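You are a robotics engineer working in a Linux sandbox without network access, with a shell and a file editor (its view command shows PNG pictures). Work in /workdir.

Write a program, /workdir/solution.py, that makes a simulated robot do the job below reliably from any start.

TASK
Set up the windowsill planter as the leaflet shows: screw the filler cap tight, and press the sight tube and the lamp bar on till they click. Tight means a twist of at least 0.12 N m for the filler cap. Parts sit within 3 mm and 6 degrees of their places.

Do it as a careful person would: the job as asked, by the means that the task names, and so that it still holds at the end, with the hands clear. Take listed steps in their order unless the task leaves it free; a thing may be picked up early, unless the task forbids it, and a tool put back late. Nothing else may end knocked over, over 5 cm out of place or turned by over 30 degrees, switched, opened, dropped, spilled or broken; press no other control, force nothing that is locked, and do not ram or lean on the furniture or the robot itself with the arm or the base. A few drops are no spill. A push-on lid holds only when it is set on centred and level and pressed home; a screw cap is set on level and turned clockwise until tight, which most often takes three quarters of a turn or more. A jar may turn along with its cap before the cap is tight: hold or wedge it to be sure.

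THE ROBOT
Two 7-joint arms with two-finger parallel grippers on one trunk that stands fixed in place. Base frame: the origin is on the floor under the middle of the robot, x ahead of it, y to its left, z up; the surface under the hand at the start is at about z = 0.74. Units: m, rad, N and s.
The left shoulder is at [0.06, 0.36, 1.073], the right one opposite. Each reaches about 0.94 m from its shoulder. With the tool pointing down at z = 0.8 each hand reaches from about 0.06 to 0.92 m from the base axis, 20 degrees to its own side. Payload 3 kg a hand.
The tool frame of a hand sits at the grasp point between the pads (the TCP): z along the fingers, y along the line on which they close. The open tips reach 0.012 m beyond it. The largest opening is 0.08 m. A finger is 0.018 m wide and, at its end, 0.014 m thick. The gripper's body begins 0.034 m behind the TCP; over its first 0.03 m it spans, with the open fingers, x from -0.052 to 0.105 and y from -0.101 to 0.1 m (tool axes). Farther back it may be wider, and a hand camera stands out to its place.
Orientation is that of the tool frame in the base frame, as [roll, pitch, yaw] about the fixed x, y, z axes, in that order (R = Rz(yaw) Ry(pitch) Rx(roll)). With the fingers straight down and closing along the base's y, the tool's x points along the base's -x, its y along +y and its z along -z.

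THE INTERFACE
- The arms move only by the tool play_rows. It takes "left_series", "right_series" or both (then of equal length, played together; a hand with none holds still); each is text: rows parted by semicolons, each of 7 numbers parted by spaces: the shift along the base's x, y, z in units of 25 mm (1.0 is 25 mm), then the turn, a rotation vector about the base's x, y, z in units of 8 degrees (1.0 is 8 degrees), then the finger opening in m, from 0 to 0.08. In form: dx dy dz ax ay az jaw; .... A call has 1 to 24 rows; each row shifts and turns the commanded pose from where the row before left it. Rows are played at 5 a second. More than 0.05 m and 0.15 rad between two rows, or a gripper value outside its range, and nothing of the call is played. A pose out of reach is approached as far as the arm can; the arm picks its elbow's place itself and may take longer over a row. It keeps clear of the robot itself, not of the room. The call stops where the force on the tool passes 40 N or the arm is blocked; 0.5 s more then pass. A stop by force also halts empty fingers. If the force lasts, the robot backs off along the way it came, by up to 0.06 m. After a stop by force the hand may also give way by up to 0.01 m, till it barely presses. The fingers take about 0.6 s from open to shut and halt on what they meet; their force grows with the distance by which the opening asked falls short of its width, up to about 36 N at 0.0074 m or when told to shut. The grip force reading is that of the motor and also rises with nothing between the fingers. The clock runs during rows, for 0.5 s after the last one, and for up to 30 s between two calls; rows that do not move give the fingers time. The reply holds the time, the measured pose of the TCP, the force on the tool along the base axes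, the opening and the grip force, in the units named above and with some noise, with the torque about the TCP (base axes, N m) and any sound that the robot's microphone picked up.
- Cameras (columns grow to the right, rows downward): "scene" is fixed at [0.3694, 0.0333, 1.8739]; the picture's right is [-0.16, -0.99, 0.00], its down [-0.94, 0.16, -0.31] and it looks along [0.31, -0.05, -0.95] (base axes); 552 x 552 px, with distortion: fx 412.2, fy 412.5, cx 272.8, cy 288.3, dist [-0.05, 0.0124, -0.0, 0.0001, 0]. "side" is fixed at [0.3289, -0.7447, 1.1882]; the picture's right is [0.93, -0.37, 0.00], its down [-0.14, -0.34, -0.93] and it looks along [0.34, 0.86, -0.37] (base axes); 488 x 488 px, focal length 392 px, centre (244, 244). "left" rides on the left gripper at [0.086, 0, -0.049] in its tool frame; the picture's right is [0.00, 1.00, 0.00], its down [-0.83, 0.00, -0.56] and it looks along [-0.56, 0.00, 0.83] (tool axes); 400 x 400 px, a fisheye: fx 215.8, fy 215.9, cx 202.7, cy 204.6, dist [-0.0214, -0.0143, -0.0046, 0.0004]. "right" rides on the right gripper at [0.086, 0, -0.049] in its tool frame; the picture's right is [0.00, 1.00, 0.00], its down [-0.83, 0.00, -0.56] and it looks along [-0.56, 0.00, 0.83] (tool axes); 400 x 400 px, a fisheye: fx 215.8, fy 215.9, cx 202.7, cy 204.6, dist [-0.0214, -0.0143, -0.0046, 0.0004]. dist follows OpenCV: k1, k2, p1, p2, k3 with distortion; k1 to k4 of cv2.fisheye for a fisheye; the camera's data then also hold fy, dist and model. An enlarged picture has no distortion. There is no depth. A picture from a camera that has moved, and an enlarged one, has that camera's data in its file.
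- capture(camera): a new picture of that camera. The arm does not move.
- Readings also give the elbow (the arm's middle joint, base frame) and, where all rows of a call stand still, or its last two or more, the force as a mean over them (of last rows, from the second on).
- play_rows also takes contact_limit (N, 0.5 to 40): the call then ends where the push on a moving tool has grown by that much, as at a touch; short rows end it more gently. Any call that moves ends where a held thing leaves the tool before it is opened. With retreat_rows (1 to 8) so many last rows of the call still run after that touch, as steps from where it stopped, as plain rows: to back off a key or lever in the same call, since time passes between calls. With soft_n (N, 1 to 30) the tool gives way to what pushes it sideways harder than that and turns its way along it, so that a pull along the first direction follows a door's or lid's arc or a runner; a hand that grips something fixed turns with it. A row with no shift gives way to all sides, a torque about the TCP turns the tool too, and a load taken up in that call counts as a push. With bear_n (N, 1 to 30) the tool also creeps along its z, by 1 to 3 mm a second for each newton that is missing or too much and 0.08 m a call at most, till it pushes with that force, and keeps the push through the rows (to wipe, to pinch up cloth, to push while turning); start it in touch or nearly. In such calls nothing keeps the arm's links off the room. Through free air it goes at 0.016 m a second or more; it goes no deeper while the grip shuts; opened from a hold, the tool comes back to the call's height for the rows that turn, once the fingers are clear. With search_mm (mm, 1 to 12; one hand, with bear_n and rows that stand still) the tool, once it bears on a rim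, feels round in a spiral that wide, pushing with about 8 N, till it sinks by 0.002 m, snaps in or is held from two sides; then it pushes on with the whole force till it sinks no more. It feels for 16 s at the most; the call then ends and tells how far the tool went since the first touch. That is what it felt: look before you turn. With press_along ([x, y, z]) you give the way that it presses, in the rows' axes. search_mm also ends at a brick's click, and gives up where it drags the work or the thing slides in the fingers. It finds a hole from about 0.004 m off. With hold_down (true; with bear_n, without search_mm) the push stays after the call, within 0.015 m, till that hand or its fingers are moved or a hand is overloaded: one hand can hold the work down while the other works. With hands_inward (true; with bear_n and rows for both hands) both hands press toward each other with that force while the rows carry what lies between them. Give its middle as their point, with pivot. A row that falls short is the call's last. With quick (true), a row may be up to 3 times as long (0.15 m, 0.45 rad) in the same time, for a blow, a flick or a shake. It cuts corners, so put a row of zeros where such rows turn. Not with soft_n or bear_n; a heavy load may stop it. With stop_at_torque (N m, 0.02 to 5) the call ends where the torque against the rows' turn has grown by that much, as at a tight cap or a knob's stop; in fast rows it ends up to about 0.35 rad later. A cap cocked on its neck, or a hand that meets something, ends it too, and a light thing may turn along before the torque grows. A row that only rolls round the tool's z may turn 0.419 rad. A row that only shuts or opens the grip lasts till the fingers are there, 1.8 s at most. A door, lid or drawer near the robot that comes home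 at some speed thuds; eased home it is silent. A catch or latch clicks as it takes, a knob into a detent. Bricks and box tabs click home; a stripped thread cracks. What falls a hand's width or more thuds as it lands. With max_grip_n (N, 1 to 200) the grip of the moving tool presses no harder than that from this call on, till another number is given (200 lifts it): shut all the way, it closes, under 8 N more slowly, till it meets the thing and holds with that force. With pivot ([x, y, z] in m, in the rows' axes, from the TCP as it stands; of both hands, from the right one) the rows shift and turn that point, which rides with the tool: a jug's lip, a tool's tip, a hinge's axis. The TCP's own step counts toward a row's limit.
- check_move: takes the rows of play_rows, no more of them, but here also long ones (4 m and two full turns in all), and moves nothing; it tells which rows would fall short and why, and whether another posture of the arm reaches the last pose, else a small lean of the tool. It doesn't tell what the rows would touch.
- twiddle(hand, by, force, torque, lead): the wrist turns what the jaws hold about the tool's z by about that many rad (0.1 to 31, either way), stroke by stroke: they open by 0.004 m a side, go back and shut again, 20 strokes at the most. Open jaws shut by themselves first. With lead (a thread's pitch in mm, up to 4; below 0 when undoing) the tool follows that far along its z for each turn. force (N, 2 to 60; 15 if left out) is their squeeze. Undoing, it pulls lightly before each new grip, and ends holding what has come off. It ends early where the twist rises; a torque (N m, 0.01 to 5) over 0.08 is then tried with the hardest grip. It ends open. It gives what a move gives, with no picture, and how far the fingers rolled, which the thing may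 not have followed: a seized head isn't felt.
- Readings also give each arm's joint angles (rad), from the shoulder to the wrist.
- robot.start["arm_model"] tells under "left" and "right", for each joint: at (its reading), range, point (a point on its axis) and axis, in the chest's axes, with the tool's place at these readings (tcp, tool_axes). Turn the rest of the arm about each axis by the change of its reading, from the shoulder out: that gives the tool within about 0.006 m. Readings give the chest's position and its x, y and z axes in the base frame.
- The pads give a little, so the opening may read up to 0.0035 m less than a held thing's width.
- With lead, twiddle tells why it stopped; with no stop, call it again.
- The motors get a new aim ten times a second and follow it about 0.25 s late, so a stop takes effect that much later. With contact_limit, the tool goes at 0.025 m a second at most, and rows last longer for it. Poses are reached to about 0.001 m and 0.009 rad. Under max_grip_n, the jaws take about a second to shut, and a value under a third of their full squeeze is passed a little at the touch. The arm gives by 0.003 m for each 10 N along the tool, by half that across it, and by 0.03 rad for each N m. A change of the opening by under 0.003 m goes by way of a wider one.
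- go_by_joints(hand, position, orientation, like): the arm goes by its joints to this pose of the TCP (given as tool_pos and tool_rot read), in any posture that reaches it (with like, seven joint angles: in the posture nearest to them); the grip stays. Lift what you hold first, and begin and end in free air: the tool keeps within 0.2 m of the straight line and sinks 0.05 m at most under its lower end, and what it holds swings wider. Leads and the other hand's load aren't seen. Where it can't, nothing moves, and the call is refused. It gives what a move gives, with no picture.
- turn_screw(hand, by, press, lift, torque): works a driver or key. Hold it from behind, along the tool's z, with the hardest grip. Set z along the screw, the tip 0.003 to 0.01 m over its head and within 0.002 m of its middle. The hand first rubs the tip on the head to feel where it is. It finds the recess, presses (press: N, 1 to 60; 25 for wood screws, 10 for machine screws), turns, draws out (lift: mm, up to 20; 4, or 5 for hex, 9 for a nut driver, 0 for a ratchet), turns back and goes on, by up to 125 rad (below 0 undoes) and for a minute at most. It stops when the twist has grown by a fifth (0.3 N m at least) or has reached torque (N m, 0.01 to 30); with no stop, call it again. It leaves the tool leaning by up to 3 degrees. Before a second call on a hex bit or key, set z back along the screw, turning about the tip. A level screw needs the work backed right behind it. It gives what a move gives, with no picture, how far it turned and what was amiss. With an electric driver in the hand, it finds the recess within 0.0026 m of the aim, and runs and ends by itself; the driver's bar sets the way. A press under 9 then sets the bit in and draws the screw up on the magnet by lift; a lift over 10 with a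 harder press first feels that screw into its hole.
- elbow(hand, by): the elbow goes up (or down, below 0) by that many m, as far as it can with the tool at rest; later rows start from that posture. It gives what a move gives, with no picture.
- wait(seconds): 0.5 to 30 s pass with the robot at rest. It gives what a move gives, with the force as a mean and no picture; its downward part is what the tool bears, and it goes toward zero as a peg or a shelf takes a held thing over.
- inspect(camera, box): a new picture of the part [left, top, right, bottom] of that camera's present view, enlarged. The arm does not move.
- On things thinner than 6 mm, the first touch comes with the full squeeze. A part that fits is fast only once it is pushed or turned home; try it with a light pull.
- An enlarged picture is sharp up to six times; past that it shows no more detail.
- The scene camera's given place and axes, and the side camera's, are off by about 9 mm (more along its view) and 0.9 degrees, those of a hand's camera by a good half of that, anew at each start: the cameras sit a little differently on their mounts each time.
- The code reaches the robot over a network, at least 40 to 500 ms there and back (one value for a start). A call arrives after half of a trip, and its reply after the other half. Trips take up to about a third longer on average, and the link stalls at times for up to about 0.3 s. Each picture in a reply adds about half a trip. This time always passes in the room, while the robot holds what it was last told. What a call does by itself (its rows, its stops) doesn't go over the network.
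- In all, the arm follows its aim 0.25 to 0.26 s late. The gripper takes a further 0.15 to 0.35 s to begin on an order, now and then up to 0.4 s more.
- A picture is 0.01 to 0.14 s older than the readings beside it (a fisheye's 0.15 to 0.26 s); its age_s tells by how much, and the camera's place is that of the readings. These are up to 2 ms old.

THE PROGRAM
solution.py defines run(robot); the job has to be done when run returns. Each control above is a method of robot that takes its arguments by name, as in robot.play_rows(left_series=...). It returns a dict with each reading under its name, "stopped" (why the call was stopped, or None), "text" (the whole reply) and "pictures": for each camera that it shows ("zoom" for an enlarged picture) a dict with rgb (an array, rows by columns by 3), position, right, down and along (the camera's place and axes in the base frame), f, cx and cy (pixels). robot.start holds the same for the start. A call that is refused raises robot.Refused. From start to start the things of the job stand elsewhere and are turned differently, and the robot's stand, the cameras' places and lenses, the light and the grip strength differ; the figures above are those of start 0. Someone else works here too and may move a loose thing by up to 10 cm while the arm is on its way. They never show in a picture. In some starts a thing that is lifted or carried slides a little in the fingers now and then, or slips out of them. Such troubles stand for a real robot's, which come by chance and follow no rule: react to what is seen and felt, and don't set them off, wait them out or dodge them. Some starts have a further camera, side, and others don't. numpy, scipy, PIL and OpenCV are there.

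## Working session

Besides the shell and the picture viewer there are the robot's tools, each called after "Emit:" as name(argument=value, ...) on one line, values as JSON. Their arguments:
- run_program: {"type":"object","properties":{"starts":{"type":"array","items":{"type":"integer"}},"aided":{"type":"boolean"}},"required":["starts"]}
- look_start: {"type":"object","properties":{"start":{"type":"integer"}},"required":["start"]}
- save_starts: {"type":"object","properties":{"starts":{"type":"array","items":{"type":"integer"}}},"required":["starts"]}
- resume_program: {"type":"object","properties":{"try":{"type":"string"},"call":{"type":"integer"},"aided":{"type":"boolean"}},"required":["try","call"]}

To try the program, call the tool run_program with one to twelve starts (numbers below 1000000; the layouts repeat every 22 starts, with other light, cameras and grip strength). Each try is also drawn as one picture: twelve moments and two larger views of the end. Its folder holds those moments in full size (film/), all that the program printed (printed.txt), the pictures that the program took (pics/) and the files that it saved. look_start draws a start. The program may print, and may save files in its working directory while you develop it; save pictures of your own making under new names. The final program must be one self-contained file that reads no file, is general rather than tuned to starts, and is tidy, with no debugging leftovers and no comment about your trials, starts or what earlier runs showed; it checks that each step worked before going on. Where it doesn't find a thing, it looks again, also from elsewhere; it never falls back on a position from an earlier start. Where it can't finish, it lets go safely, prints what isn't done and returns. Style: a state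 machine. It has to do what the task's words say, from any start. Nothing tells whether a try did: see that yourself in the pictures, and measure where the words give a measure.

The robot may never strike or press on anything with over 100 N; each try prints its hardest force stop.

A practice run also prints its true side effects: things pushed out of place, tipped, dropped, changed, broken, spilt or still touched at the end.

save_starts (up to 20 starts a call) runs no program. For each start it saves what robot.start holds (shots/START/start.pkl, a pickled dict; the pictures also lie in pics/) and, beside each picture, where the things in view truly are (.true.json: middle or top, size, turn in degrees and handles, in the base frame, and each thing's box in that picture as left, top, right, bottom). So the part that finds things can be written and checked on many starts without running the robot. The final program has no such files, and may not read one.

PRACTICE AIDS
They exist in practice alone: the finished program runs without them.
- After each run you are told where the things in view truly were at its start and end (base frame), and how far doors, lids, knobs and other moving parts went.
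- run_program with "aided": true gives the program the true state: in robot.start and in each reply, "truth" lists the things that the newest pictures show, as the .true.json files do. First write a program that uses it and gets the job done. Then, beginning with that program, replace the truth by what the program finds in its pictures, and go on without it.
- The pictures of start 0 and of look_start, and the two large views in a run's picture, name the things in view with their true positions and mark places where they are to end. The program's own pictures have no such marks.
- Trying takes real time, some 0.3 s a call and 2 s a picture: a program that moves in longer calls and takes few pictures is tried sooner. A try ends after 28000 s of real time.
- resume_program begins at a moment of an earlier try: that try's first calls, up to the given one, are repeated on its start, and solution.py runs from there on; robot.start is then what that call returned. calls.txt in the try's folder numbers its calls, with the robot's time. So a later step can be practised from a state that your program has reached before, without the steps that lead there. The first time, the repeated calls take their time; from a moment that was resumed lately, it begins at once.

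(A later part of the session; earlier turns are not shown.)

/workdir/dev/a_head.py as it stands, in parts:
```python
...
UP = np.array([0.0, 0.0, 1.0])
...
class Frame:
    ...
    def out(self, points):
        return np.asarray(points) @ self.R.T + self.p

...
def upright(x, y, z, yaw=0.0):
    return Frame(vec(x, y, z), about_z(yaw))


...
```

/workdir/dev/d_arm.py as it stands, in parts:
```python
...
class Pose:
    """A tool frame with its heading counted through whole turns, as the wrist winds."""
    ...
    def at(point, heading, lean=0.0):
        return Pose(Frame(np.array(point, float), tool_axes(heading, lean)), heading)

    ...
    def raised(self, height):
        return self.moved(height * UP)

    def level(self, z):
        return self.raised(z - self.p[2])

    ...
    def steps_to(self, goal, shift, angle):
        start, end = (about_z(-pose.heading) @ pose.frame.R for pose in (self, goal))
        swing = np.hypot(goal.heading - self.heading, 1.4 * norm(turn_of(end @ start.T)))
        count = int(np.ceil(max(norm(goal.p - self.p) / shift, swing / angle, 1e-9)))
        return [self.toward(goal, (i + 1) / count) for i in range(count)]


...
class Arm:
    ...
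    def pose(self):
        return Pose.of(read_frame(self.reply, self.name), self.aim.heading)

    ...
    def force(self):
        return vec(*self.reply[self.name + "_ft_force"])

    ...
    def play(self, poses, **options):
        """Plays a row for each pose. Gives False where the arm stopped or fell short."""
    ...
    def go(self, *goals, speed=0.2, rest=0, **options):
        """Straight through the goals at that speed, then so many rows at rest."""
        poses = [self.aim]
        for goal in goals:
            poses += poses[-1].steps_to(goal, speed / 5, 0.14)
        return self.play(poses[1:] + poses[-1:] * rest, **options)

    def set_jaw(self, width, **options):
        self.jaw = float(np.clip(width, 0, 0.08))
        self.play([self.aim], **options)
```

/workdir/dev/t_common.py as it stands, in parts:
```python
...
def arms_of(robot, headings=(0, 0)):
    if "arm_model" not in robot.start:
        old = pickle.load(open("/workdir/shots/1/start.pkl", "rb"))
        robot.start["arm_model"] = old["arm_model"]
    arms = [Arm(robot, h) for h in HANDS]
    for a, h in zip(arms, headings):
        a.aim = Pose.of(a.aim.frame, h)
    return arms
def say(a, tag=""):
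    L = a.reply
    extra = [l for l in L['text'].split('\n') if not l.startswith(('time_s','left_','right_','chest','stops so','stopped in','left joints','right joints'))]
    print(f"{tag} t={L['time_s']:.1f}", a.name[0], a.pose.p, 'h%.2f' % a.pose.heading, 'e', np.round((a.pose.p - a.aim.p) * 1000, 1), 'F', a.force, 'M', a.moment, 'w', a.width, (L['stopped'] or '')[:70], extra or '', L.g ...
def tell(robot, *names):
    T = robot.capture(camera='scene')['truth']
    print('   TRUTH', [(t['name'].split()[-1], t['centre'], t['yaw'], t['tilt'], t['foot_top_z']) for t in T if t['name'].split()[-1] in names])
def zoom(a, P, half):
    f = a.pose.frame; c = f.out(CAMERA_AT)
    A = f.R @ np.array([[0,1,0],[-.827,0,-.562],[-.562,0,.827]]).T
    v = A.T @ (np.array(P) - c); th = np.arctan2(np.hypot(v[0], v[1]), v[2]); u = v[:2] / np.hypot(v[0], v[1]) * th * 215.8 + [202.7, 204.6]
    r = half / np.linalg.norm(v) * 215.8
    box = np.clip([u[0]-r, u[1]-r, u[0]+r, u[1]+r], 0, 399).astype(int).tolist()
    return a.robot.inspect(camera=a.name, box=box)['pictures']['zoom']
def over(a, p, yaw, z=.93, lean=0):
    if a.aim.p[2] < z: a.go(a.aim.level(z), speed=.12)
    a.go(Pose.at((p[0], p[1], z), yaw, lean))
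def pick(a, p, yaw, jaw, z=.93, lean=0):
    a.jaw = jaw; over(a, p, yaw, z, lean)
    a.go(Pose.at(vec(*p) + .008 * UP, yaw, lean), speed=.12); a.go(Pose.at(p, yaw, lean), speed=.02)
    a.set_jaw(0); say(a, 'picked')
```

```bash
cd /workdir && cat runs/012_start8/printed.txt | cut -c1-230 | head -48; ls runs/012_start8/pics | tail; tail -3 runs/012_start8/calls.txt
```

```text
 t=138.0 l [0.6391 0.0115 0.8246] h1.00 e [ 0.3  0.  -0.9] F [ 0.1  0.1 -0.2] M [ 0.    0.04 -0.02] w 0.05   -
 t=139.7 l [0.6389 0.0114 0.8247] h0.99 e [ 0.1 -0.1 -0.8] F [ 0.  -0.1 -0.1] M [ 0.02 -0.01  0.04] w 0.0338   -
turn t=141.1 l [0.639  0.0112 0.8245] h0.72 e [ 0.2 -0.3  0.7] F [-1.3  0.5  2.3] M [-0.02  0.02 -0.04] w 0.0339   -
  rest t=142.3 l [0.639  0.0112 0.8245] h0.72 e [ 0.2 -0.3  1.2] F [-1.3  1.1  4. ] M [ 0.02  0.02 -0.01] w 0.0339   -
turn t=143.7 l [0.6391 0.0111 0.8244] h0.44 e [ 0.3 -0.4  0.9] F [0.7 0.3 3.1] M [0.05 0.03 0.04] w 0.0339   -
  rest t=144.9 l [0.6391 0.0111 0.8244] h0.44 e [ 0.3 -0.4  0.9] F [-1.2  0.3  3. ] M [0.02 0.01 0.01] w 0.0339   -
turn t=146.3 l [0.639  0.0111 0.8243] h0.16 e [ 0.2 -0.4  0.8] F [-0.5 -0.5  2.8] M [0.04 0.05 0.01] w 0.0339   -
  rest t=147.5 l [0.639  0.0111 0.8243] h0.16 e [ 0.2 -0.4  0.9] F [0.9 0.1 3.1] M [-0.02 -0.01  0.03] w 0.0339   -
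turn t=148.9 l [0.6389 0.0113 0.8242] h-0.12 e [ 0.1 -0.2  0.4] F [-0.6  0.6  1.4] M [0.   0.03 0.03] w 0.0339   -
  rest t=150.1 l [0.6389 0.0113 0.8242] h-0.12 e [ 0.1 -0.2  0.8] F [-0.3 -1.   2.8] M [-0.01  0.    0.02] w 0.0339   -
turn t=151.5 l [0.6389 0.0112 0.8241] h-0.40 e [ 0.1 -0.3  1.2] F [0.  0.6 4. ] M [0.03 0.01 0.03] w 0.0339   -
  rest t=152.7 l [0.6389 0.0112 0.8241] h-0.40 e [ 0.1 -0.3  1. ] F [-0.4  0.2  3.4] M [-0.01 -0.02  0.01] w 0.0339   -
turn t=154.1 l [0.6388 0.0113 0.8241] h-0.68 e [ 0.  -0.2  1.2] F [-0.6 -0.3  4. ] M [-0.02  0.02  0.04] w 0.0339   -
  rest t=155.3 l [0.6388 0.0113 0.8241] h-0.68 e [ 0.  -0.2  0.9] F [-0.5 -0.9  3. ] M [0.   0.04 0.03] w 0.0339   -
turn t=156.7 l [0.6386 0.0114 0.824 ] h-0.97 e [-0.2 -0.1  0.9] F [ 1.2 -0.8  3.1] M [-0.04  0.03 -0.04] w 0.0339   -
  rest t=157.9 l [0.6386 0.0114 0.824 ] h-0.97 e [-0.2 -0.1  1. ] F [0.6 0.1 3.5] M [-0.05 -0.02 -0.04] w 0.0339   -
turn t=159.3 l [0.6385 0.0113 0.8239] h-1.24 e [-0.3 -0.2  0.6] F [ 0.4 -1.4  1.9] M [-0.02 -0.02  0.03] w 0.0339   -
  rest t=160.5 l [0.6385 0.0113 0.8239] h-1.24 e [-0.3 -0.2  0.7] F [-0.7 -1.   2.4] M [ 0.01 -0.02 -0.01] w 0.0339   -
turn t=161.9 l [0.6383 0.0113 0.8237] h-1.52 e [-0.5 -0.2  0.8] F [-0.7  0.   2.8] M [-0.02  0.01 -0.04] w 0.0339   -
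  rest t=163.1 l [0.6383 0.0113 0.8237] h-1.52 e [-0.5 -0.2  0.9] F [0.3 0.5 3.1] M [-0.03  0.    0.01] w 0.0339   -
turn t=164.5 l [0.6381 0.0113 0.8236] h-1.80 e [-0.7 -0.2  1. ] F [0.1 0.4 3.5] M [0.01 0.03 0.02] w 0.0339   -
  rest t=165.7 l [0.6381 0.0113 0.8236] h-1.80 e [-0.7 -0.2  0.8] F [ 0.3 -0.1  2.7] M [ 0.02  0.05 -0.02] w 0.0339   -
turn t=167.1 l [0.6392 0.0115 0.8234] h-2.08 e [0.4 0.  1. ] F [-1.5 -0.4  3.3] M [-0.02 -0.02  0.02] w 0.0339   -
  rest t=168.3 l [0.6392 0.0115 0.8234] h-2.08 e [0.4 0.  0.5] F [-0.4  0.6  1.6] M [-0.02  0.04  0.02] w 0.0339   -
turn t=169.9 l [0.6391 0.0116 0.8233] h-2.36 e [0.3 0.1 1. ] F [-1.1  0.6  3.5] M [-0.01  0.03  0.  ] w 0.0339   -
  rest t=171.1 l [0.6391 0.0116 0.8233] h-2.36 e [0.3 0.1 1.2] F [0.5 1.1 4.1] M [0.02 0.01 0.03] w 0.0339   -
turn t=172.7 l [0.639  0.0117 0.8232] h-2.64 e [0.2 0.2 0.6] F [-1.  -0.5  2.1] M [0.02 0.02 0.  ] w 0.0339   -
  rest t=173.9 l [0.639  0.0117 0.8232] h-2.64 e [0.2 0.2 0.9] F [-0.3  0.9  3.1] M [0.   0.01 0.02] w 0.0339   -
turn t=175.5 l [0.639  0.0118 0.8231] h-2.93 e [0.2 0.3 1. ] F [-0.5  0.3  3.3] M [-0.03  0.03  0.03] w 0.0339   -
  rest t=176.7 l [0.639  0.0118 0.8231] h-2.93 e [0.2 0.3 1. ] F [-0.5  0.6  3.3] M [0.   0.01 0.04] w 0.0339   -
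turn t=178.3 l [0.639  0.0119 0.823 ] h-3.20 e [0.2 0.4 1. ] F [-1.2 -0.2  3.5] M [ 0.02  0.   -0.02] w 0.0339   -
  rest t=179.5 l [0.639  0.0119 0.823 ] h-3.20 e [0.2 0.4 1. ] F [-0.1  0.1  3.4] M [-0.01  0.03 -0.02] w 0.0339   -
turn t=181.1 l [0.6389 0.012  0.8229] h-3.48 e [0.1 0.5 0.8] F [-0.2 -1.5  2.7] M [-0.02  0.01  0.02] w 0.0339   -
  rest t=182.3 l [0.6388 0.0121 0.8229] h-3.48 e [0.  0.6 0.7] F [-0.5  0.4  2.4] M [ 0.01  0.02 -0.01] w 0.0339   -
   TRUTH [('tank', [0.659, 0.136, 0.77], -90.0, 0, [0.74, 0.801]), ('deck', [0.647, 0.136, 0.807], -90.0, 0, [0.795, 0.819]), ('cap', [0.639, 0.012, 0.817], -155.0, 0, [0.809, 0.825])]
picked t=197.2 l [0.4883 0.1494 0.7837] h-0.00 e [-1.2 -0.6 -0.3] F [-0.6 -0.2 -0.1] M [-0.01 -0.05  0.04] w 0.0458   -
 t=201.6 l [0.6368 0.1327 0.8569] h-0.00 e [-2.3 -1.8  0.9] F [0.2 0.4 0.8] M [ 0.02 -0.05 -0.02] w 0.0458   -
pot t=205.2 l [0.638  0.1338 0.8171] h-0.00 e [-1.1 -0.7 -0. ] F [0.8 0.3 1. ] M [ 0.01 -0.03  0.  ] w 0.0458 stopped in row 14 (left hand): the force on the tool changed by as muc  -
   TRUTH [('tank', [0.659, 0.136, 0.77], -90.0, 0, [0.74, 0.801]), ('pot', [0.787, 0.271, 0.761], -172.0, 0, [0.74, 0.782]), ('pot', [0.639, 0.136, 0.794], 116.0, 0, [0.773, 0.815]), ('pot', [0.59, 0.384, 0.765], 13.0, 0, [0.744, 
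picked t=215.2 l [0.5335 0.0166 0.7937] h-0.00 e [-1.  -0.9  0.7] F [-0.1 -0.3  1. ] M [ 0.    0.02 -0.01] w 0.0294   -
 t=219.4 l [0.638  0.1333 0.8754] h-0.00 e [-1.1 -1.2 -0.6] F [ 0.  -0.2 -0.1] M [-0.03 -0.03 -0.01] w 0.0294   -
seedling t=223.6 l [0.6377 0.1337 0.8293] h-0.00 e [-1.4 -0.8  0. ] F [-0.4 -0.2 -0.6] M [ 0.03 -0.05  0.01] w 0.0294 stopped in row 16 (left hand): the force on the tool changed by as muc  -
 t=224.9 l [0.6376 0.1336 0.8293] h-0.00 e [-1.5 -0.9  0. ] F [-0.4  1.1 -0.3] M [0.01 0.01 0.01] w 0.0366   -
   TRUTH [('tank', [0.659, 0.136, 0.77], -90.0, 0, [0.74, 0.801]), ('pot', [0.787, 0.271, 0.761], -172.0, 0, [0.74, 0.782]), ('seedling', [0.419, -0.01, 0.774], -33.0, 0, [0.74, 0.808]), ('pot', [0.639, 0.135, 0.794], 116.0, 0, [0
picked t=241.3 r [ 0.3913 -0.1528  0.8056] h-0.00 e [-0.7 -0.8 -0.9] F [-0.4  0.4  0.1] M [-0.02 -0.03 -0.03] w 0.0134   -
 t=247.1 r [0.6382 0.1334 0.9159] h0.00 e [-0.9 -1.1 -0.6] F [0.6 0.  0.2] M [ 0.01  0.02 -0.02] w 0.0133   -
dome t=251.2 r [0.6386 0.1335 0.8703] h0.00 e [-0.5 -1.  -0. ] F [0.9 0.2 0.2] M [-0.02 -0.04 -0.02] w 0.0133 stopped in row 16 (right hand): the force on the tool changed by as mu  -
   TRUTH [('tank', [0.659, 0.136, 0.77], -90.0, 0, [0.74, 0.801]), ('seedling', [0.419, -0.01, 0.774], -33.0, 0, [0.74, 0.808]), ('dome', [0.796, 0.047, 0.772], 87.0, 0, [0.74, 0.804]), ('seedling', [0.64, 0.133, 0.81], -165.0, 0,
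183_zoom.json
183_zoom.png
184_scene.json
184_scene.png
200_zoom.json
200_zoom.png
201_scene.json
201_scene.png
212_scene.json
212_scene.png
177 268.5 s play_rows
178 271.3 s play_rows
179 271.5 s capture
```

```bash
cd /workdir && grep -n " 182.3 \| 25[0-9]\.[0-9] s" runs/012_start8/calls.txt; cat > /tmp/t1.py <<'E'
def run(robot):
    tk = upright(.647, .136, .74, np.radians(-89.7))
    if robot.start['time_s'] < 200:
        L, R = arms_of(robot, (-3.48, 0)); a = L; a.jaw = .05
        a.set_jaw(.045); a.go(Pose.at(a.aim.p, -.5)); say(a)
        for i in range(3):
            a.reply = robot.twiddle(hand='left', by=6, force=30, torque=.2, lead=2.5); say(a, 'twiddle'); print(a.reply['text'][:900])
            tell(robot, 'cap', 'deck', 'tank')
        a.aim = a.pose
        a.set_jaw(0); say(a)
        for i in range(25):
            ok = a.play(a.aim.steps_to(Pose.at(a.aim.p, a.aim.heading - .03), 1, .07) + [Pose.at(a.aim.p, a.aim.heading - .03)] * 3, bear_n=10); say(a, 'turn')
        tell(robot, 'cap', 'deck', 'tank')
        return
    L, R = arms_of(robot, (0, 0)); a = R
    lean = -.5
    over(a, (.7, -.22), 0, 1.0); pick(a, (.787, -.22, .744 + .178), 0, .05, 1.0, lean); zoom(a, a.aim.p - .09 * UP, .11); a.go(a.aim.level(.96), speed=.05); say(a)
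    a.go(a.aim.level(1.07)); over(a, tk.out((0, .072, 0)), 0, 1.07, lean); say(a); tell(robot, 'post')
    a.go(Pose.at(tk.out((0, .072, .054 + .178 + .006)), 0, lean), speed=.06, rest=2); say(a); zoom(a, tk.out((0, .072, .06)), .03); tell(robot, 'post')
    for i in range(10):
        ok = a.go(a.aim.raised(-.007), speed=.015, contact_limit=4); say(a, 'post')
        if not ok: break
    tell(robot, 'post', 'tank')
    a.set_jaw(.04); a.go(a.aim.raised(.06)); tell(robot, 'post', 'tank')
    lean = .4
    over(a, (.6, -.2), -np.pi / 2, 1.04)
    pick(a, (.662, -.246 + .0432, .744 + .0145), -np.pi / 2, .045, 1.02, lean); zoom(a, a.aim.p, .06); tell(robot, 'bar')
    a.go(a.aim.level(1.0), speed=.1); say(a); tell(robot, 'bar')
    a.go(Pose.at((.55, -.15, 1.0), np.pi, lean)); say(a); tell(robot, 'bar')
    over(a, tk.out((0, .072, 0)), np.pi, 1.0, lean); say(a); zoom(a, a.aim.p, .06); tell(robot, 'bar', 'post')
E
cat dev/a_head.py dev/d_arm.py dev/t_common.py /tmp/t1.py > solution.py
```

```text
124:124 182.3 s play_rows
164:164 251.2 s play_rows
165:165 252.5 s play_rows
166:166 254.1 s play_rows
167:167 255.8 s play_rows
168:168 255.9 s inspect
169:169 256.1 s capture
170:170 257.7 s play_rows
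```

Emit:
resume_program(try="012_start8", call=124, aided=true)

```text
start 8: the program ran to its end; ended at 287 s after 35 calls; force stops 0; side effects: pl deck is still touched; pl filler is still touched; picture: runs/013_start8/film.png
truly, at the start (base frame, m): planter tank middle [0.657, 0.135, 0.77], turned -90.0 degrees; level float middle [0.673, 0.437, 0.784], turned 13.0 degrees; planter deck middle [0.656, 0.533, 0.756], turned 1.0 degrees; net pot middle [0.787, 0.271, 0.761], turned -172.0 degrees; seedling middle [0.419, -0.01, 0.774], turned -33.0 degrees; seedling dome middle [0.796, 0.047, 0.772], turned 87.0 degrees; net pot middle [0.489, 0.15, 0.761], turned 116.0 degrees; seedling middle [0.534, 0.017, 0.774], turned -164.0 degrees; seedling dome middle [0.392, -0.152, 0.772], turned -157.0 degrees; net pot middle [0.59, 0.384, 0.765], turned 13.0 degrees; seedling middle [0.849, -0.196, 0.774], turned 48.0 degrees; seedling dome middle [0.795, -0.099, 0.776], turned 167.0 degrees; lamp post middle [0.787, -0.22, 0.845], turned -90.0 degrees; sight tube middle [0.804, 0.117, 0.765], turned -67.0 degrees; filler cap middle [0.474, 0.295, 0.748], turned -15.0 degrees; lamp bar middle [0.662, -0.246, 0.753], turned 0.0 degrees
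truly, at the end (base frame, m): planter tank middle [0.729, 0.098, 0.77], turned -128.0 degrees; planter deck middle [0.719, 0.106, 0.807], turned -128.0 degrees; net pot middle [0.8, 0.272, 0.761], turned -161.0 degrees; seedling middle [0.419, -0.01, 0.774], turned -33.0 degrees; seedling dome middle [0.806, 0.037, 0.772], turned 90.0 degrees; net pot middle [0.489, 0.15, 0.761], turned 116.0 degrees; seedling middle [0.534, 0.017, 0.774], turned -164.0 degrees; seedling dome middle [0.392, -0.152, 0.772], turned -157.0 degrees; net pot middle [0.59, 0.384, 0.765], turned 13.0 degrees; seedling middle [0.849, -0.196, 0.774], turned 48.0 degrees; seedling dome middle [0.795, -0.099, 0.776], turned 167.0 degrees; lamp post middle [0.787, -0.22, 0.845], turned -90.0 degrees; sight tube middle [0.79, 0.208, 0.83], turned 164.0 degrees; filler cap middle [0.636, 0.013, 0.813], turned -57.0 degrees; lamp bar middle [0.662, -0.246, 0.753], turned 0.0 degrees; blue parts tray middle [0.667, -0.185, 0.755], turned -90.0 degrees
339   -
turn t=260.6 l [0.6387 0.0116 0.8172] h-3.71 e [ 0.9 -1.   2.9] F [ 0.4 -0.2  9.7] M [0.02 0.11 0.28] w 0.0339   -
turn t=262.0 l [0.6384 0.0125 0.8174] h-3.74 e [ 0.6 -0.1  2.2] F [ 0.2 -0.9  7.5] M [0.08 0.1  0.26] w 0.0339   -
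turn t=263.4 l [0.6382 0.0126 0.8173] h-3.77 e [0.4 0.  3. ] F [-2.9  2.2 10.1] M [0.01 0.07 0.22] w 0.0339   -
turn t=264.8 l [0.6385 0.0122 0.8173] h-3.80 e [ 0.7 -0.4  2.9] F [ 1.6 -1.5  9.5] M [0.03 0.13 0.23] w 0.0339   -
turn t=266.2 l [0.6381 0.0121 0.8173] h-3.83 e [ 0.3 -0.5  2.8] F [-2.   1.5  9.4] M [0.   0.07 0.25] w 0.0339   -
turn t=267.6 l [0.6384 0.0122 0.8173] h-3.85 e [ 0.6 -0.4  3. ] F [-1.6 -0.2 10. ] M [-0.02  0.07  0.46] w 0.0339   -
turn t=269.0 l [0.6379 0.0121 0.8172] h-3.88 e [ 0.1 -0.5  2.9] F [-2.8  0.9  9.7] M [-0.16  0.06  0.58] w 0.0339   -
turn t=270.4 l [0.6379 0.0121 0.8172] h-3.90 e [ 0.1 -0.5  3. ] F [-3.3 -0.2 10.1] M [-0.12  0.1   0.9 ] w 0.0338   -
turn t=271.8 l [0.6377 0.0123 0.8172] h-3.93 e [-0.1 -0.3  3.3] F [-2.5  0.1 11.1] M [0.04 0.05 0.98] w 0.0341   -
turn t=273.2 l [0.6376 0.0124 0.8172] h-3.96 e [-0.2 -0.2  2.9] F [-2.6 -0.1  9.7] M [0.03 0.06 0.94] w 0.0344   -
turn t=274.6 l [0.6377 0.0122 0.8172] h-3.99 e [-0.1 -0.4  3.1] F [-1.9  0.7 10.4] M [0.05 0.12 0.79] w 0.0344   -
turn t=276.0 l [0.6376 0.0121 0.8172] h-4.03 e [-0.2 -0.5  3. ] F [-1.8  0.2  9.9] M [0.06 0.05 0.75] w 0.0344   -
turn t=277.4 l [0.6375 0.0121 0.8172] h-4.06 e [-0.3 -0.5  3.1] F [-2.4  0.4 10.3] M [0.04 0.03 0.7 ] w 0.0347   -
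turn t=278.8 l [0.6374 0.0121 0.8172] h-4.09 e [-0.4 -0.5  2.9] F [-3.1 -0.2  9.6] M [0.06 0.09 0.66] w 0.0348   -
turn t=280.2 l [0.6375 0.0119 0.8172] h-4.12 e [-0.3 -0.7  3. ] F [-1.6 -0.6 10.1] M [0.04 0.11 0.54] w 0.0348   -
turn t=281.6 l [0.6376 0.0118 0.8172] h-4.15 e [-0.2 -0.8  3. ] F [-2.3 -0.2 10.1] M [0.04 0.1  0.54] w 0.0348   -
turn t=283.0 l [0.6375 0.0114 0.8171] h-4.18 e [-0.3 -1.2  3. ] F [-2.2  1.1 10.1] M [0.05 0.13 0.58] w 0.0348   -
turn t=284.4 l [0.6377 0.011  0.8171] h-4.22 e [-0.1 -1.6  2.7] F [-0.3 -1.8  9. ] M [0.04 0.06 0.46] w 0.0347   -
turn t=285.8 l [0.6373 0.0113 0.8171] h-4.25 e [-0.5 -1.3  3.2] F [-1.6 -0.9 10.6] M [0.07 0.07 0.45] w 0.0345   -
turn t=287.2 l [0.6374 0.0112 0.8171] h-4.27 e [-0.4 -1.4  3.1] F [-3.5 -0.8 10.4] M [0.06 0.09 0.38] w 0.0346   -
   TRUTH [('tank', [0.729, 0.098, 0.77], -128.0, 0, [0.74, 0.801]), ('deck', [0.719, 0.106, 0.807], -128.0, 0, [0.795, 0.819]), ('cap', [0.636, 0.013, 0.813], -57.0, 0, [0.805, 0.821])]
```

Emit:
resume_program(try="012_start8", call=167, aided=true)

```text
start 8: the program ran to its end; ended at 313 s after 43 calls; force stops 0; side effects: pl lamp is still touched; picture: runs/014_start8/film.png
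truly, at the start (base frame, m): planter tank middle [0.657, 0.135, 0.77], turned -90.0 degrees; level float middle [0.673, 0.437, 0.784], turned 13.0 degrees; planter deck middle [0.656, 0.533, 0.756], turned 1.0 degrees; net pot middle [0.787, 0.271, 0.761], turned -172.0 degrees; seedling middle [0.419, -0.01, 0.774], turned -33.0 degrees; seedling dome middle [0.796, 0.047, 0.772], turned 87.0 degrees; net pot middle [0.489, 0.15, 0.761], turned 116.0 degrees; seedling middle [0.534, 0.017, 0.774], turned -164.0 degrees; seedling dome middle [0.392, -0.152, 0.772], turned -157.0 degrees; net pot middle [0.59, 0.384, 0.765], turned 13.0 degrees; seedling middle [0.849, -0.196, 0.774], turned 48.0 degrees; seedling dome middle [0.795, -0.099, 0.776], turned 167.0 degrees; lamp post middle [0.787, -0.22, 0.845], turned -90.0 degrees; sight tube middle [0.804, 0.117, 0.765], turned -67.0 degrees; filler cap middle [0.474, 0.295, 0.748], turned -15.0 degrees; lamp bar middle [0.662, -0.246, 0.753], turned 0.0 degrees
truly, at the end (base frame, m): planter tank middle [0.66, 0.135, 0.77], turned -90.0 degrees; level float middle [0.638, 0.259, 0.785], turned -76.0 degrees; planter deck middle [0.648, 0.135, 0.807], turned -90.0 degrees; net pot middle [0.787, 0.271, 0.761], turned -172.0 degrees; seedling middle [0.419, -0.01, 0.774], turned -33.0 degrees; seedling dome middle [0.796, 0.047, 0.772], turned 87.0 degrees; net pot middle [0.64, 0.134, 0.794], turned 113.0 degrees; seedling middle [0.64, 0.132, 0.81], turned -166.0 degrees; seedling dome middle [0.64, 0.132, 0.837], turned -157.0 degrees; net pot middle [0.59, 0.384, 0.765], turned 13.0 degrees; seedling middle [0.849, -0.196, 0.774], turned 48.0 degrees; seedling dome middle [0.795, -0.099, 0.776], turned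 167.0 degrees; lamp post middle [0.72, 0.135, 0.846], turned -90.0 degrees; sight tube middle [0.64, 0.259, 0.83], turned -158.0 degrees; filler cap middle [0.64, 0.011, 0.817], turned -156.0 degrees; lamp bar middle [0.677, 0.135, 0.996], turned -90.0 degrees
1 r [0.7196 0.1345 1.0695] h0.01 e [ 0.6 -1.9 -0.5] F [ 0.3  1.4 -1.4] M [-0.04  0.   -0.01] w 0.0158   -
   TRUTH [('post', [0.72, 0.135, 0.993], -90.0, 0, [0.891, 1.094])]
 t=272.9 r [0.7192 0.1342 0.9779] h0.01 e [ 0.2 -2.2 -0.1] F [ 0.4  0.5 -0.8] M [ 0.03 -0.03 -0.02] w 0.0158   -
   TRUTH [('post', [0.719, 0.135, 0.901], -90.0, 0, [0.8, 1.003])]
post t=274.4 r [0.7193 0.1344 0.9716] h0.01 e [ 0.3 -2.   0.6] F [-0.3  0.1 -0.3] M [0.02 0.01 0.01] w 0.0158   -
post t=275.7 r [0.7185 0.1343 0.9649] h0.00 e [-0.5 -2.1  0.9] F [-0.5  0.6  0.4] M [ 0.17  0.17 -0.04] w 0.0158   -
post t=276.9 r [0.7192 0.1336 0.9577] h0.00 e [ 0.2 -2.8  0.7] F [ 0.3  0.7 -0.4] M [0.15 0.08 0.  ] w 0.0158   -
post t=278.1 r [0.7189 0.1339 0.9509] h0.00 e [-0.1 -2.5  0.9] F [-1.   0.4  0.4] M [ 0.08  0.05 -0.01] w 0.0158   -
post t=279.3 r [0.7189 0.1342 0.9438] h0.01 e [-0.1 -2.2  0.8] F [-1.1  1.   0.7] M [0.02 0.01 0.04] w 0.0158   -
post t=280.5 r [0.7189 0.134  0.9367] h0.01 e [-0.1 -2.4  0.7] F [-0.7 -0.5 -0.6] M [0.02 0.   0.  ] w 0.0158   -
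post t=281.7 r [0.7187 0.1342 0.9297] h0.01 e [-0.3 -2.2  0.7] F [ 0.6 -0.1 -0.6] M [ 0.01 -0.01 -0.01] w 0.0158   -
post t=282.9 r [0.7189 0.1346 0.9231] h0.01 e [-0.1 -1.8  1.1] F [-0.8 -0.3  0.2] M [0.   0.08 0.01] w 0.0158   -
post t=284.1 r [0.7189 0.1346 0.9232] h0.01 e [-0.1 -1.8  1.2] F [-0.2 -0.2  0. ] M [-0.04  0.04  0.04] w 0.0158 stopped in row 3 (right hand): the force on the tool changed by as muc  -
   TRUTH [('tank', [0.66, 0.135, 0.77], -90.0, 0, [0.74, 0.801]), ('post', [0.719, 0.135, 0.846], -90.0, 0, [0.745, 0.948])]
   TRUTH [('tank', [0.66, 0.135, 0.77], -90.0, 0, [0.74, 0.801]), ('post', [0.72, 0.135, 0.846], -90.0, 0, [0.745, 0.948])]
picked t=298.0 r [ 0.6614 -0.2055  0.7595] h-1.57 e [-0.6 -2.7  1. ] F [-0.4  0.5 -0.3] M [0.03 0.03 0.02] w 0.0218   -
   TRUTH [('bar', [0.662, -0.247, 0.753], 0.0, 0, [0.744, 0.762])]
 t=301.5 r [ 0.6616 -0.2057  1.0014] h-1.57 e [-0.4 -2.9  1.4] F [ 0.   0.  -0.8] M [0.03 0.04 0.03] w 0.0218   -
   TRUTH [('bar', [0.662, -0.247, 0.995], 0.0, 0, [0.986, 1.004])]
 t=309.8 r [ 0.5493 -0.1514  1.0023] h3.14 e [-0.7 -1.4  2.3] F [0.  1.1 0.1] M [-0.04 -0.06  0.  ] w 0.0218   -
   TRUTH [('bar', [0.508, -0.152, 0.995], -90.0, 0, [0.986, 1.005])]
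 t=312.5 r [0.7182 0.135  1.0021] h3.14 e [-0.8 -1.4  2.1] F [ 0.9  0.6 -0.9] M [-0.01 -0.05  0.03] w 0.0217   -
   TRUTH [('post', [0.72, 0.135, 0.846], -90.0, 0, [0.745, 0.948]), ('bar', [0.677, 0.135, 0.995], -90.0, 0, [0.986, 1.005])]
```

```bash
cd /workdir && ls runs; cat runs/013_start8/printed.txt | cut -c1-330; cat runs/014_start8/printed.txt | cut -c1-260
```

```text
001_start0
004_start5
005_start1
006_start1
006_start8
007_start8
008_start1
009_start1
010_start8
011_start8
012_start8
013_start8
014_start8
 t=188.2 l [0.6388 0.012  0.8218] h-0.50 e [ 0.5  0.4 -1.4] F [ 0.5  0.6 -0.2] M [0.01 0.03 0.04] w 0.045   -
twiddle t=208.8 l [0.6392 0.012  0.8192] h-3.36 e [ 0.9  0.4 -4. ] F [ 0.5 -0.3  0.4] M [0.01 0.   0.04] w 0.0538  ['fingers rolled: 6.004', 'strokes: 3'] -
time_s: 208.8
left_tool_pos: [0.6392, 0.012, 0.8192]
left_tool_rot: [-3.14, 0.0, -0.214]
left_ft_force: [0.5, -0.3, 0.4]
left_mean force: [-0.03, -0.09, -0.15]
left_moment: [0.01, 0.0, 0.04]
left_grip_width: 0.0538
left_finger_force: 0.0
left_joint angles: [-0.003, 0.852, 0.635, 1.662, -0.642, 0.848, -2.447]
left_elbow: [0.3387, 0.3106, 1.2335]
right_tool_pos: [0.5505, -0.1647, 1.1178]
right_tool_rot: [-3.14, 1.4, -1.571]
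right_ft_force: [-0.1, -0.7, -0.3]
right_mean force: [0.08, -0.19, 0.01]
right_moment: [-0.01, -0.03, 0.0]
right_grip_width: 0.0801
right_finger_force: 0.1
right_joint angles: [0.702, -0.033, -0.693, 2.292, 1.428, 1.44, -2.257]
right_elbow: [0.1369, -0.3643, 1.3893]
chest position: [-0.0001, 0.0002, 1.073]
chest axes: [[1.0, 0.0, 0.0], [0.0, 1.0, 0.0], [0.0, 0.0, 1.0]]
fingers rolled: 6.004
strokes: 3
   TRUTH [('tank', [0.658, 0.136, 0.77], -90.0, 0, [0.74, 0.801]), ('deck', [0.647, 0.136, 0.807], -90.0, 0, [0.795, 0.819]), ('cap', [0.639, 0.012, 0.815], -139.0, 0, [0.807, 0.823])]
twiddle t=236.6 l [0.6377 0.0129 0.8175] h-3.36 e [-0.6  1.3 -5.7] F [0.8 0.3 0.1] M [-0.01  0.01 -0.02] w 0.0534 the twist at the wrist rose to the torque asked for ['fingers rolled: 3.368', 'strokes: 3', 'stopped: the twist at the wrist rose to the torque asked for'] -
time_s: 236.6
left_tool_pos: [0.6377, 0.0129, 0.8175]
left_tool_rot: [-3.142, -0.005, -0.22]
left_ft_force: [0.8, 0.3, 0.1]
left_mean force: [-0.16, 0.28, -0.01]
left_moment: [-0.01, 0.01, -0.02]
left_grip_width: 0.0534
left_finger_force: 0.0
left_joint angles: [0.005, 0.843, 0.62, 1.674, -0.63, 0.829, -2.457]
left_elbow: [0.3405, 0.3106, 1.232]
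right_tool_pos: [0.5505, -0.1647, 1.1178]
right_tool_rot: [-3.14, 1.4, -1.571]
right_ft_force: [-0.2, -0.6, 0.2]
right_mean force: [0.06, -0.04, -0.05]
right_moment: [-0.01, -0.04, -0.02]
right_grip_width: 0.0801
right_finger_force: 0.1
right_joint angles: [0.7, -0.033, -0.693, 2.292, 1.429, 1.44, -2.257]
right_elbow: [0.1369, -0.3643, 1.3893]
chest position: [-0.0001, 0.0002, 1.073]
chest axes: [[1.0, 0.0, 0.0], [0.0, 1.0, 0.0], [0.0, 0.0, 1.0]]
fingers rolled: 3.368
strokes: 3
stopped: the twist at the wrist rose to the torque asked for
   TRUTH [('tank', [0.669, 0.135, 0.77], -95.0, 0, [0.74, 0.801]), ('deck', [0.656, 0.136, 0.807], -94.0, 0, [0.795, 0.819]), ('cap', [0.638, 0.013, 0.813], -23.0, 0, [0.805, 0.821])]
twiddle t=250.3 l [0.6378 0.0126 0.8174] h-3.54 e [-0.5  1.  -5.8] F [0.1 0.6 1. ] M [0.   0.02 0.04] w 0.0532 the twist at the wrist rose to the torque asked for ['fingers rolled: 0.035', 'strokes: 2', 'stopped: the twist at the wrist rose to the torque asked for'] -
time_s: 250.3
left_tool_pos: [0.6378, 0.0126, 0.8174]
left_tool_rot: [3.141, -0.005, -0.4]
left_ft_force: [0.1, 0.6, 1.0]
left_mean force: [0.05, 0.01, 0.22]
left_moment: [0.0, 0.02, 0.04]
left_grip_width: 0.0532
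left_finger_force: 0.1
left_joint angles: [-0.016, 0.857, 0.648, 1.67, -0.66, 0.84, -2.621]
left_elbow: [0.343, 0.3152, 1.2278]
right_tool_pos: [0.5505, -0.1647, 1.1178]
right_tool_rot: [-3.14, 1.4, -1.571]
right_ft_force: [0.0, -0.3, 0.1]
right_mean force: [0.02, -0.13, -0.07]
right_moment: [-0.02, 0.01, -0.04]
right_grip_width: 0.0801
right_finger_force: 0.0
right_joint angles: [0.7, -0.033, -0.693, 2.292, 1.429, 1.44, -2.257]
right_elbow: [0.1369, -0.3643, 1.3893]
chest position: [-0.0001, 0.0002, 1.073]
chest axes: [[1.0, 0.0, 0.0], [0.0, 1.0, 0.0], [0.0, 0.0, 1.0]]
fingers rolled: 0.035
strokes: 2
stopped: the twist at the wrist rose to the torque asked for
   TRUTH [('tank', [0.698, 0.124, 0.77], -109.0, 0, [0.74, 0.801]), ('deck', [0.685, 0.128, 0.807], -109.0, 0, [0.795, 0.819]), ('cap', [0.638, 0.013, 0.813], -37.0, 0, [0.805, 0.821])]
 t=252.2 l [0.6378 0.0126 0.8174] h-3.54 e [0. 0. 0.] F [0.4 0.6 0.2] M [0.   0.01 0.02] w 0.0339   -
turn t=253.6 l [0.638  0.0123 0.8174] h-3.56 e [ 0.2 -0.3  3.1] F [ 0.4  0.1 10.2] M [0.05 0.08 0.19] w 0.0339   -
turn t=255.0 l [0.6387 0.0123 0.8172] h-3.59 e [ 0.9 -0.3  3.4] F [-1.3  3.4 11.4] M [ 0.12 -0.06  0.15] w 0.0339   -
turn t=256.4 l [0.6385 0.0115 0.8172] h-3.62 e [ 0.7 -1.1  3. ] F [-0.1  0.1 10. ] M [0.09 0.13 0.19] w 0.0339   -
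turn t=257.8 l [0.6384 0.0113 0.8172] h-3.65 e [ 0.6 -1.3  2.4] F [0.6 0.9 8.1] M [0.05 0.08 0.29] w 0.0339   -
turn t=259.2 l [0.6383 0.0112 0.8172] h-3.68 e [ 0.5 -1.4  2.4] F [-2.7 -3.2  8. ] M [0.09 0.06 0.26] w 0.0339   -
turn t=260.6 l [0.6387 0.0116 0.8172] h-3.71 e [ 0.9 -1.   2.9] F [ 0.4 -0.2  9.7] M [0.02 0.11 0.28] w 0.0339   -
turn t=262.0 l [0.6384 0.0125 0.8174] h-3.74 e [ 0.6 -0.1  2.2] F [ 0.2 -0.9  7.5] M [0.08 0.1  0.26] w 0.0339   -
turn t=263.4 l [0.6382 0.0126 0.8173] h-3.77 e [0.4 0.  3. ] F [-2.9  2.2 10.1] M [0.01 0.07 0.22] w 0.0339   -
turn t=264.8 l [0.6385 0.0122 0.8173] h-3.80 e [ 0.7 -0.4  2.9] F [ 1.6 -1.5  9.5] M [0.03 0.13 0.23] w 0.0339   -
turn t=266.2 l [0.6381 0.0121 0.8173] h-3.83 e [ 0.3 -0.5  2.8] F [-2.   1.5  9.4] M [0.   0.07 0.25] w 0.0339   -
turn t=267.6 l [0.6384 0.0122 0.8173] h-3.85 e [ 0.6 -0.4  3. ] F [-1.6 -0.2 10. ] M [-0.02  0.07  0.46] w 0.0339   -
turn t=269.0 l [0.6379 0.0121 0.8172] h-3.88 e [ 0.1 -0.5  2.9] F [-2.8  0.9  9.7] M [-0.16  0.06  0.58] w 0.0339   -
turn t=270.4 l [0.6379 0.0121 0.8172] h-3.90 e [ 0.1 -0.5  3. ] F [-3.3 -0.2 10.1] M [-0.12  0.1   0.9 ] w 0.0338   -
turn t=271.8 l [0.6377 0.0123 0.8172] h-3.93 e [-0.1 -0.3  3.3] F [-2.5  0.1 11.1] M [0.04 0.05 0.98] w 0.0341   -
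turn t=273.2 l [0.6376 0.0124 0.8172] h-3.96 e [-0.2 -0.2  2.9] F [-2.6 -0.1  9.7] M [0.03 0.06 0.94] w 0.0344   -
turn t=274.6 l [0.6377 0.0122 0.8172] h-3.99 e [-0.1 -0.4  3.1] F [-1.9  0.7 10.4] M [0.05 0.12 0.79] w 0.0344   -
turn t=276.0 l [0.6376 0.0121 0.8172] h-4.03 e [-0.2 -0.5  3. ] F [-1.8  0.2  9.9] M [0.06 0.05 0.75] w 0.0344   -
turn t=277.4 l [0.6375 0.0121 0.8172] h-4.06 e [-0.3 -0.5  3.1] F [-2.4  0.4 10.3] M [0.04 0.03 0.7 ] w 0.0347   -
turn t=278.8 l [0.6374 0.0121 0.8172] h-4.09 e [-0.4 -0.5  2.9] F [-3.1 -0.2  9.6] M [0.06 0.09 0.66] w 0.0348   -
turn t=280.2 l [0.6375 0.0119 0.8172] h-4.12 e [-0.3 -0.7  3. ] F [-1.6 -0.6 10.1] M [0.04 0.11 0.54] w 0.0348   -
turn t=281.6 l [0.6376 0.0118 0.8172] h-4.15 e [-0.2 -0.8  3. ] F [-2.3 -0.2 10.1] M [0.04 0.1  0.54] w 0.0348   -
turn t=283.0 l [0.6375 0.0114 0.8171] h-4.18 e [-0.3 -1.2  3. ] F [-2.2  1.1 10.1] M [0.05 0.13 0.58] w 0.0348   -
turn t=284.4 l [0.6377 0.011  0.8171] h-4.22 e [-0.1 -1.6  2.7] F [-0.3 -1.8  9. ] M [0.04 0.06 0.46] w 0.0347   -
turn t=285.8 l [0.6373 0.0113 0.8171] h-4.25 e [-0.5 -1.3  3.2] F [-1.6 -0.9 10.6] M [0.07 0.07 0.45] w 0.0345   -
turn t=287.2 l [0.6374 0.0112 0.8171] h-4.27 e [-0.4 -1.4  3.1] F [-3.5 -0.8 10.4] M [0.06 0.09 0.38] w 0.0346   -
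   TRUTH [('tank', [0.729, 0.098, 0.77], -128.0, 0, [0.74, 0.801]), ('deck', [0.719, 0.106, 0.807], -128.0, 0, [0.795, 0.819]), ('cap', [0.636, 0.013, 0.813], -57.0, 0, [0.805, 0.821])]
picked t=264.6 r [ 0.7869 -0.2214  0.9222] h-0.00 e [-0.1 -1.4  0.2] F [ 0.7  0.6 -0.7] M [0.06 0.01 0.01] w 0.0158   -
 t=266.2 r [ 0.7865 -0.2219  0.9604] h-0.00 e [-0.5 -1.9  0.4] F [0.1 0.2 0.3] M [ 0.02 -0.02  0.02] w 0.0158   -
 t=270.1 r [0.7196 0.1345 1.0695] h0.01 e [ 0.6 -1.9 -0.5] F [ 0.3  1.4 -1.4] M [-0.04  0.   -0.01] w 0.0158   -
   TRUTH [('post', [0.72, 0.135, 0.993], -90.0, 0, [0.891, 1.094])]
 t=272.9 r [0.7192 0.1342 0.9779] h0.01 e [ 0.2 -2.2 -0.1] F [ 0.4  0.5 -0.8] M [ 0.03 -0.03 -0.02] w 0.0158   -
   TRUTH [('post', [0.719, 0.135, 0.901], -90.0, 0, [0.8, 1.003])]
post t=274.4 r [0.7193 0.1344 0.9716] h0.01 e [ 0.3 -2.   0.6] F [-0.3  0.1 -0.3] M [0.02 0.01 0.01] w 0.0158   -
post t=275.7 r [0.7185 0.1343 0.9649] h0.00 e [-0.5 -2.1  0.9] F [-0.5  0.6  0.4] M [ 0.17  0.17 -0.04] w 0.0158   -
post t=276.9 r [0.7192 0.1336 0.9577] h0.00 e [ 0.2 -2.8  0.7] F [ 0.3  0.7 -0.4] M [0.15 0.08 0.  ] w 0.0158   -
post t=278.1 r [0.7189 0.1339 0.9509] h0.00 e [-0.1 -2.5  0.9] F [-1.   0.4  0.4] M [ 0.08  0.05 -0.01] w 0.0158   -
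post t=279.3 r [0.7189 0.1342 0.9438] h0.01 e [-0.1 -2.2  0.8] F [-1.1  1.   0.7] M [0.02 0.01 0.04] w 0.0158   -
post t=280.5 r [0.7189 0.134  0.9367] h0.01 e [-0.1 -2.4  0.7] F [-0.7 -0.5 -0.6] M [0.02 0.   0.  ] w 0.0158   -
post t=281.7 r [0.7187 0.1342 0.9297] h0.01 e [-0.3 -2.2  0.7] F [ 0.6 -0.1 -0.6] M [ 0.01 -0.01 -0.01] w 0.0158   -
post t=282.9 r [0.7189 0.1346 0.9231] h0.01 e [-0.1 -1.8  1.1] F [-0.8 -0.3  0.2] M [0.   0.08 0.01] w 0.0158   -
post t=284.1 r [0.7189 0.1346 0.9232] h0.01 e [-0.1 -1.8  1.2] F [-0.2 -0.2  0. ] M [-0.04  0.04  0.04] w 0.0158 stopped in row 3 (right hand): the force on the tool changed by as muc  -
   TRUTH [('tank', [0.66, 0.135, 0.77], -90.0, 0, [0.74, 0.801]), ('post', [0.719, 0.135, 0.846], -90.0, 0, [0.745, 0.948])]
   TRUTH [('tank', [0.66, 0.135, 0.77], -90.0, 0, [0.74, 0.801]), ('post', [0.72, 0.135, 0.846], -90.0, 0, [0.745, 0.948])]
picked t=298.0 r [ 0.6614 -0.2055  0.7595] h-1.57 e [-0.6 -2.7  1. ] F [-0.4  0.5 -0.3] M [0.03 0.03 0.02] w 0.0218   -
   TRUTH [('bar', [0.662, -0.247, 0.753], 0.0, 0, [0.744, 0.762])]
 t=301.5 r [ 0.6616 -0.2057  1.0014] h-1.57 e [-0.4 -2.9  1.4] F [ 0.   0.  -0.8] M [0.03 0.04 0.03] w 0.0218   -
   TRUTH [('bar', [0.662, -0.247, 0.995], 0.0, 0, [0.986, 1.004])]
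 t=309.8 r [ 0.5493 -0.1514  1.0023] h3.14 e [-0.7 -1.4  2.3] F [0.  1.1 0.1] M [-0.04 -0.06  0.  ] w 0.0218   -
   TRUTH [('bar', [0.508, -0.152, 0.995], -90.0, 0, [0.986, 1.005])]
 t=312.5 r [0.7182 0.135  1.0021] h3.14 e [-0.8 -1.4  2.1] F [ 0.9  0.6 -0.9] M [-0.01 -0.05  0.03] w 0.0217   -
   TRUTH [('post', [0.72, 0.135, 0.846], -90.0, 0, [0.745, 0.948]), ('bar', [0.677, 0.135, 0.995], -90.0, 0, [0.986, 1.005])]
```

```bash
cd /workdir && tail -3 runs/014_start8/calls.txt; ls runs/014_start8/pics | tail -32 | grep zoom.png; cat > /tmp/t1.py <<'E'
def run(robot):
    tk = upright(.647, .136, .74, np.radians(-89.7))
    if robot.start['time_s'] < 200:
        L, R = arms_of(robot, (-3.48, 0)); a = L; a.jaw = .05
        total = 0
        for stroke in range(4):
            a.set_jaw(.045); a.go(Pose.at(a.pose.p, 1.0)); a.set_jaw(0); say(a, 'regrip')
            for i in range(6):
                h = a.aim.heading
                rate = .08 if total < 6 else .03
                ok = a.play(a.aim.steps_to(Pose.at(a.aim.p, h - rate * 23.9), 1, rate), bear_n=20, stop_at_torque=.25); total += h - a.aim.heading; say(a, 'turn %.2f' % total)
                if not ok or a.aim.heading < -1.9: break
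            if not ok: break
        for i in range(3):
            a.play([a.aim] * 5, bear_n=20); say(a, 'rest'); print([l for l in a.reply['text'].split('\n') if 'mean' in l])
        tell(robot, 'cap', 'deck', 'tank')
        for i in range(3):
            ok = a.play(a.aim.steps_to(Pose.at(a.aim.p, a.aim.heading - .008), 1, .07), bear_n=20); say(a, 'turn')
        tell(robot, 'cap', 'deck', 'tank')
        a.play([a.aim] * 5, bear_n=1); say(a, 'ease')
        a.set_jaw(.05); say(a); over(a, (.5, .2), 0);  tell(robot, 'cap', 'deck', 'tank')
        return
    L, R = arms_of(robot, (0, np.pi)); a = R; a.jaw = 0
    lean = .4
    a.go(Pose.at((.7195, .135, .948 + .0145 + .004), np.pi, lean), speed=.05, rest=2); say(a); zoom(a, a.aim.p - .01 * UP, .04)
    for i in range(16):
        ok = a.go(a.aim.raised(-.0015), speed=.015, rest=2); say(a, 'bar')
        if a.force[2] > 25: break
    tell(robot, 'bar', 'post', 'tank')
    a.go(a.aim.raised(.0003 * a.force[2]), rest=2); say(a)
    for i in range(3):
        a.go(a.aim.raised(.001), rest=2); say(a, 'pull')
    a.go(a.aim.raised(-.003), rest=2); say(a)
    a.set_jaw(.045); a.go(a.aim.raised(.06), rest=2); zoom(a, a.aim.p - .08 * UP, .13); tell(robot, 'bar', 'post', 'tank')
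E
cat dev/a_head.py dev/d_arm.py dev/t_common.py /tmp/t1.py > solution.py
```

```text
208 312.5 s play_rows
209 312.6 s inspect
210 312.8 s capture
212_zoom.png
218_zoom.png
239_zoom.png
247_zoom.png
```

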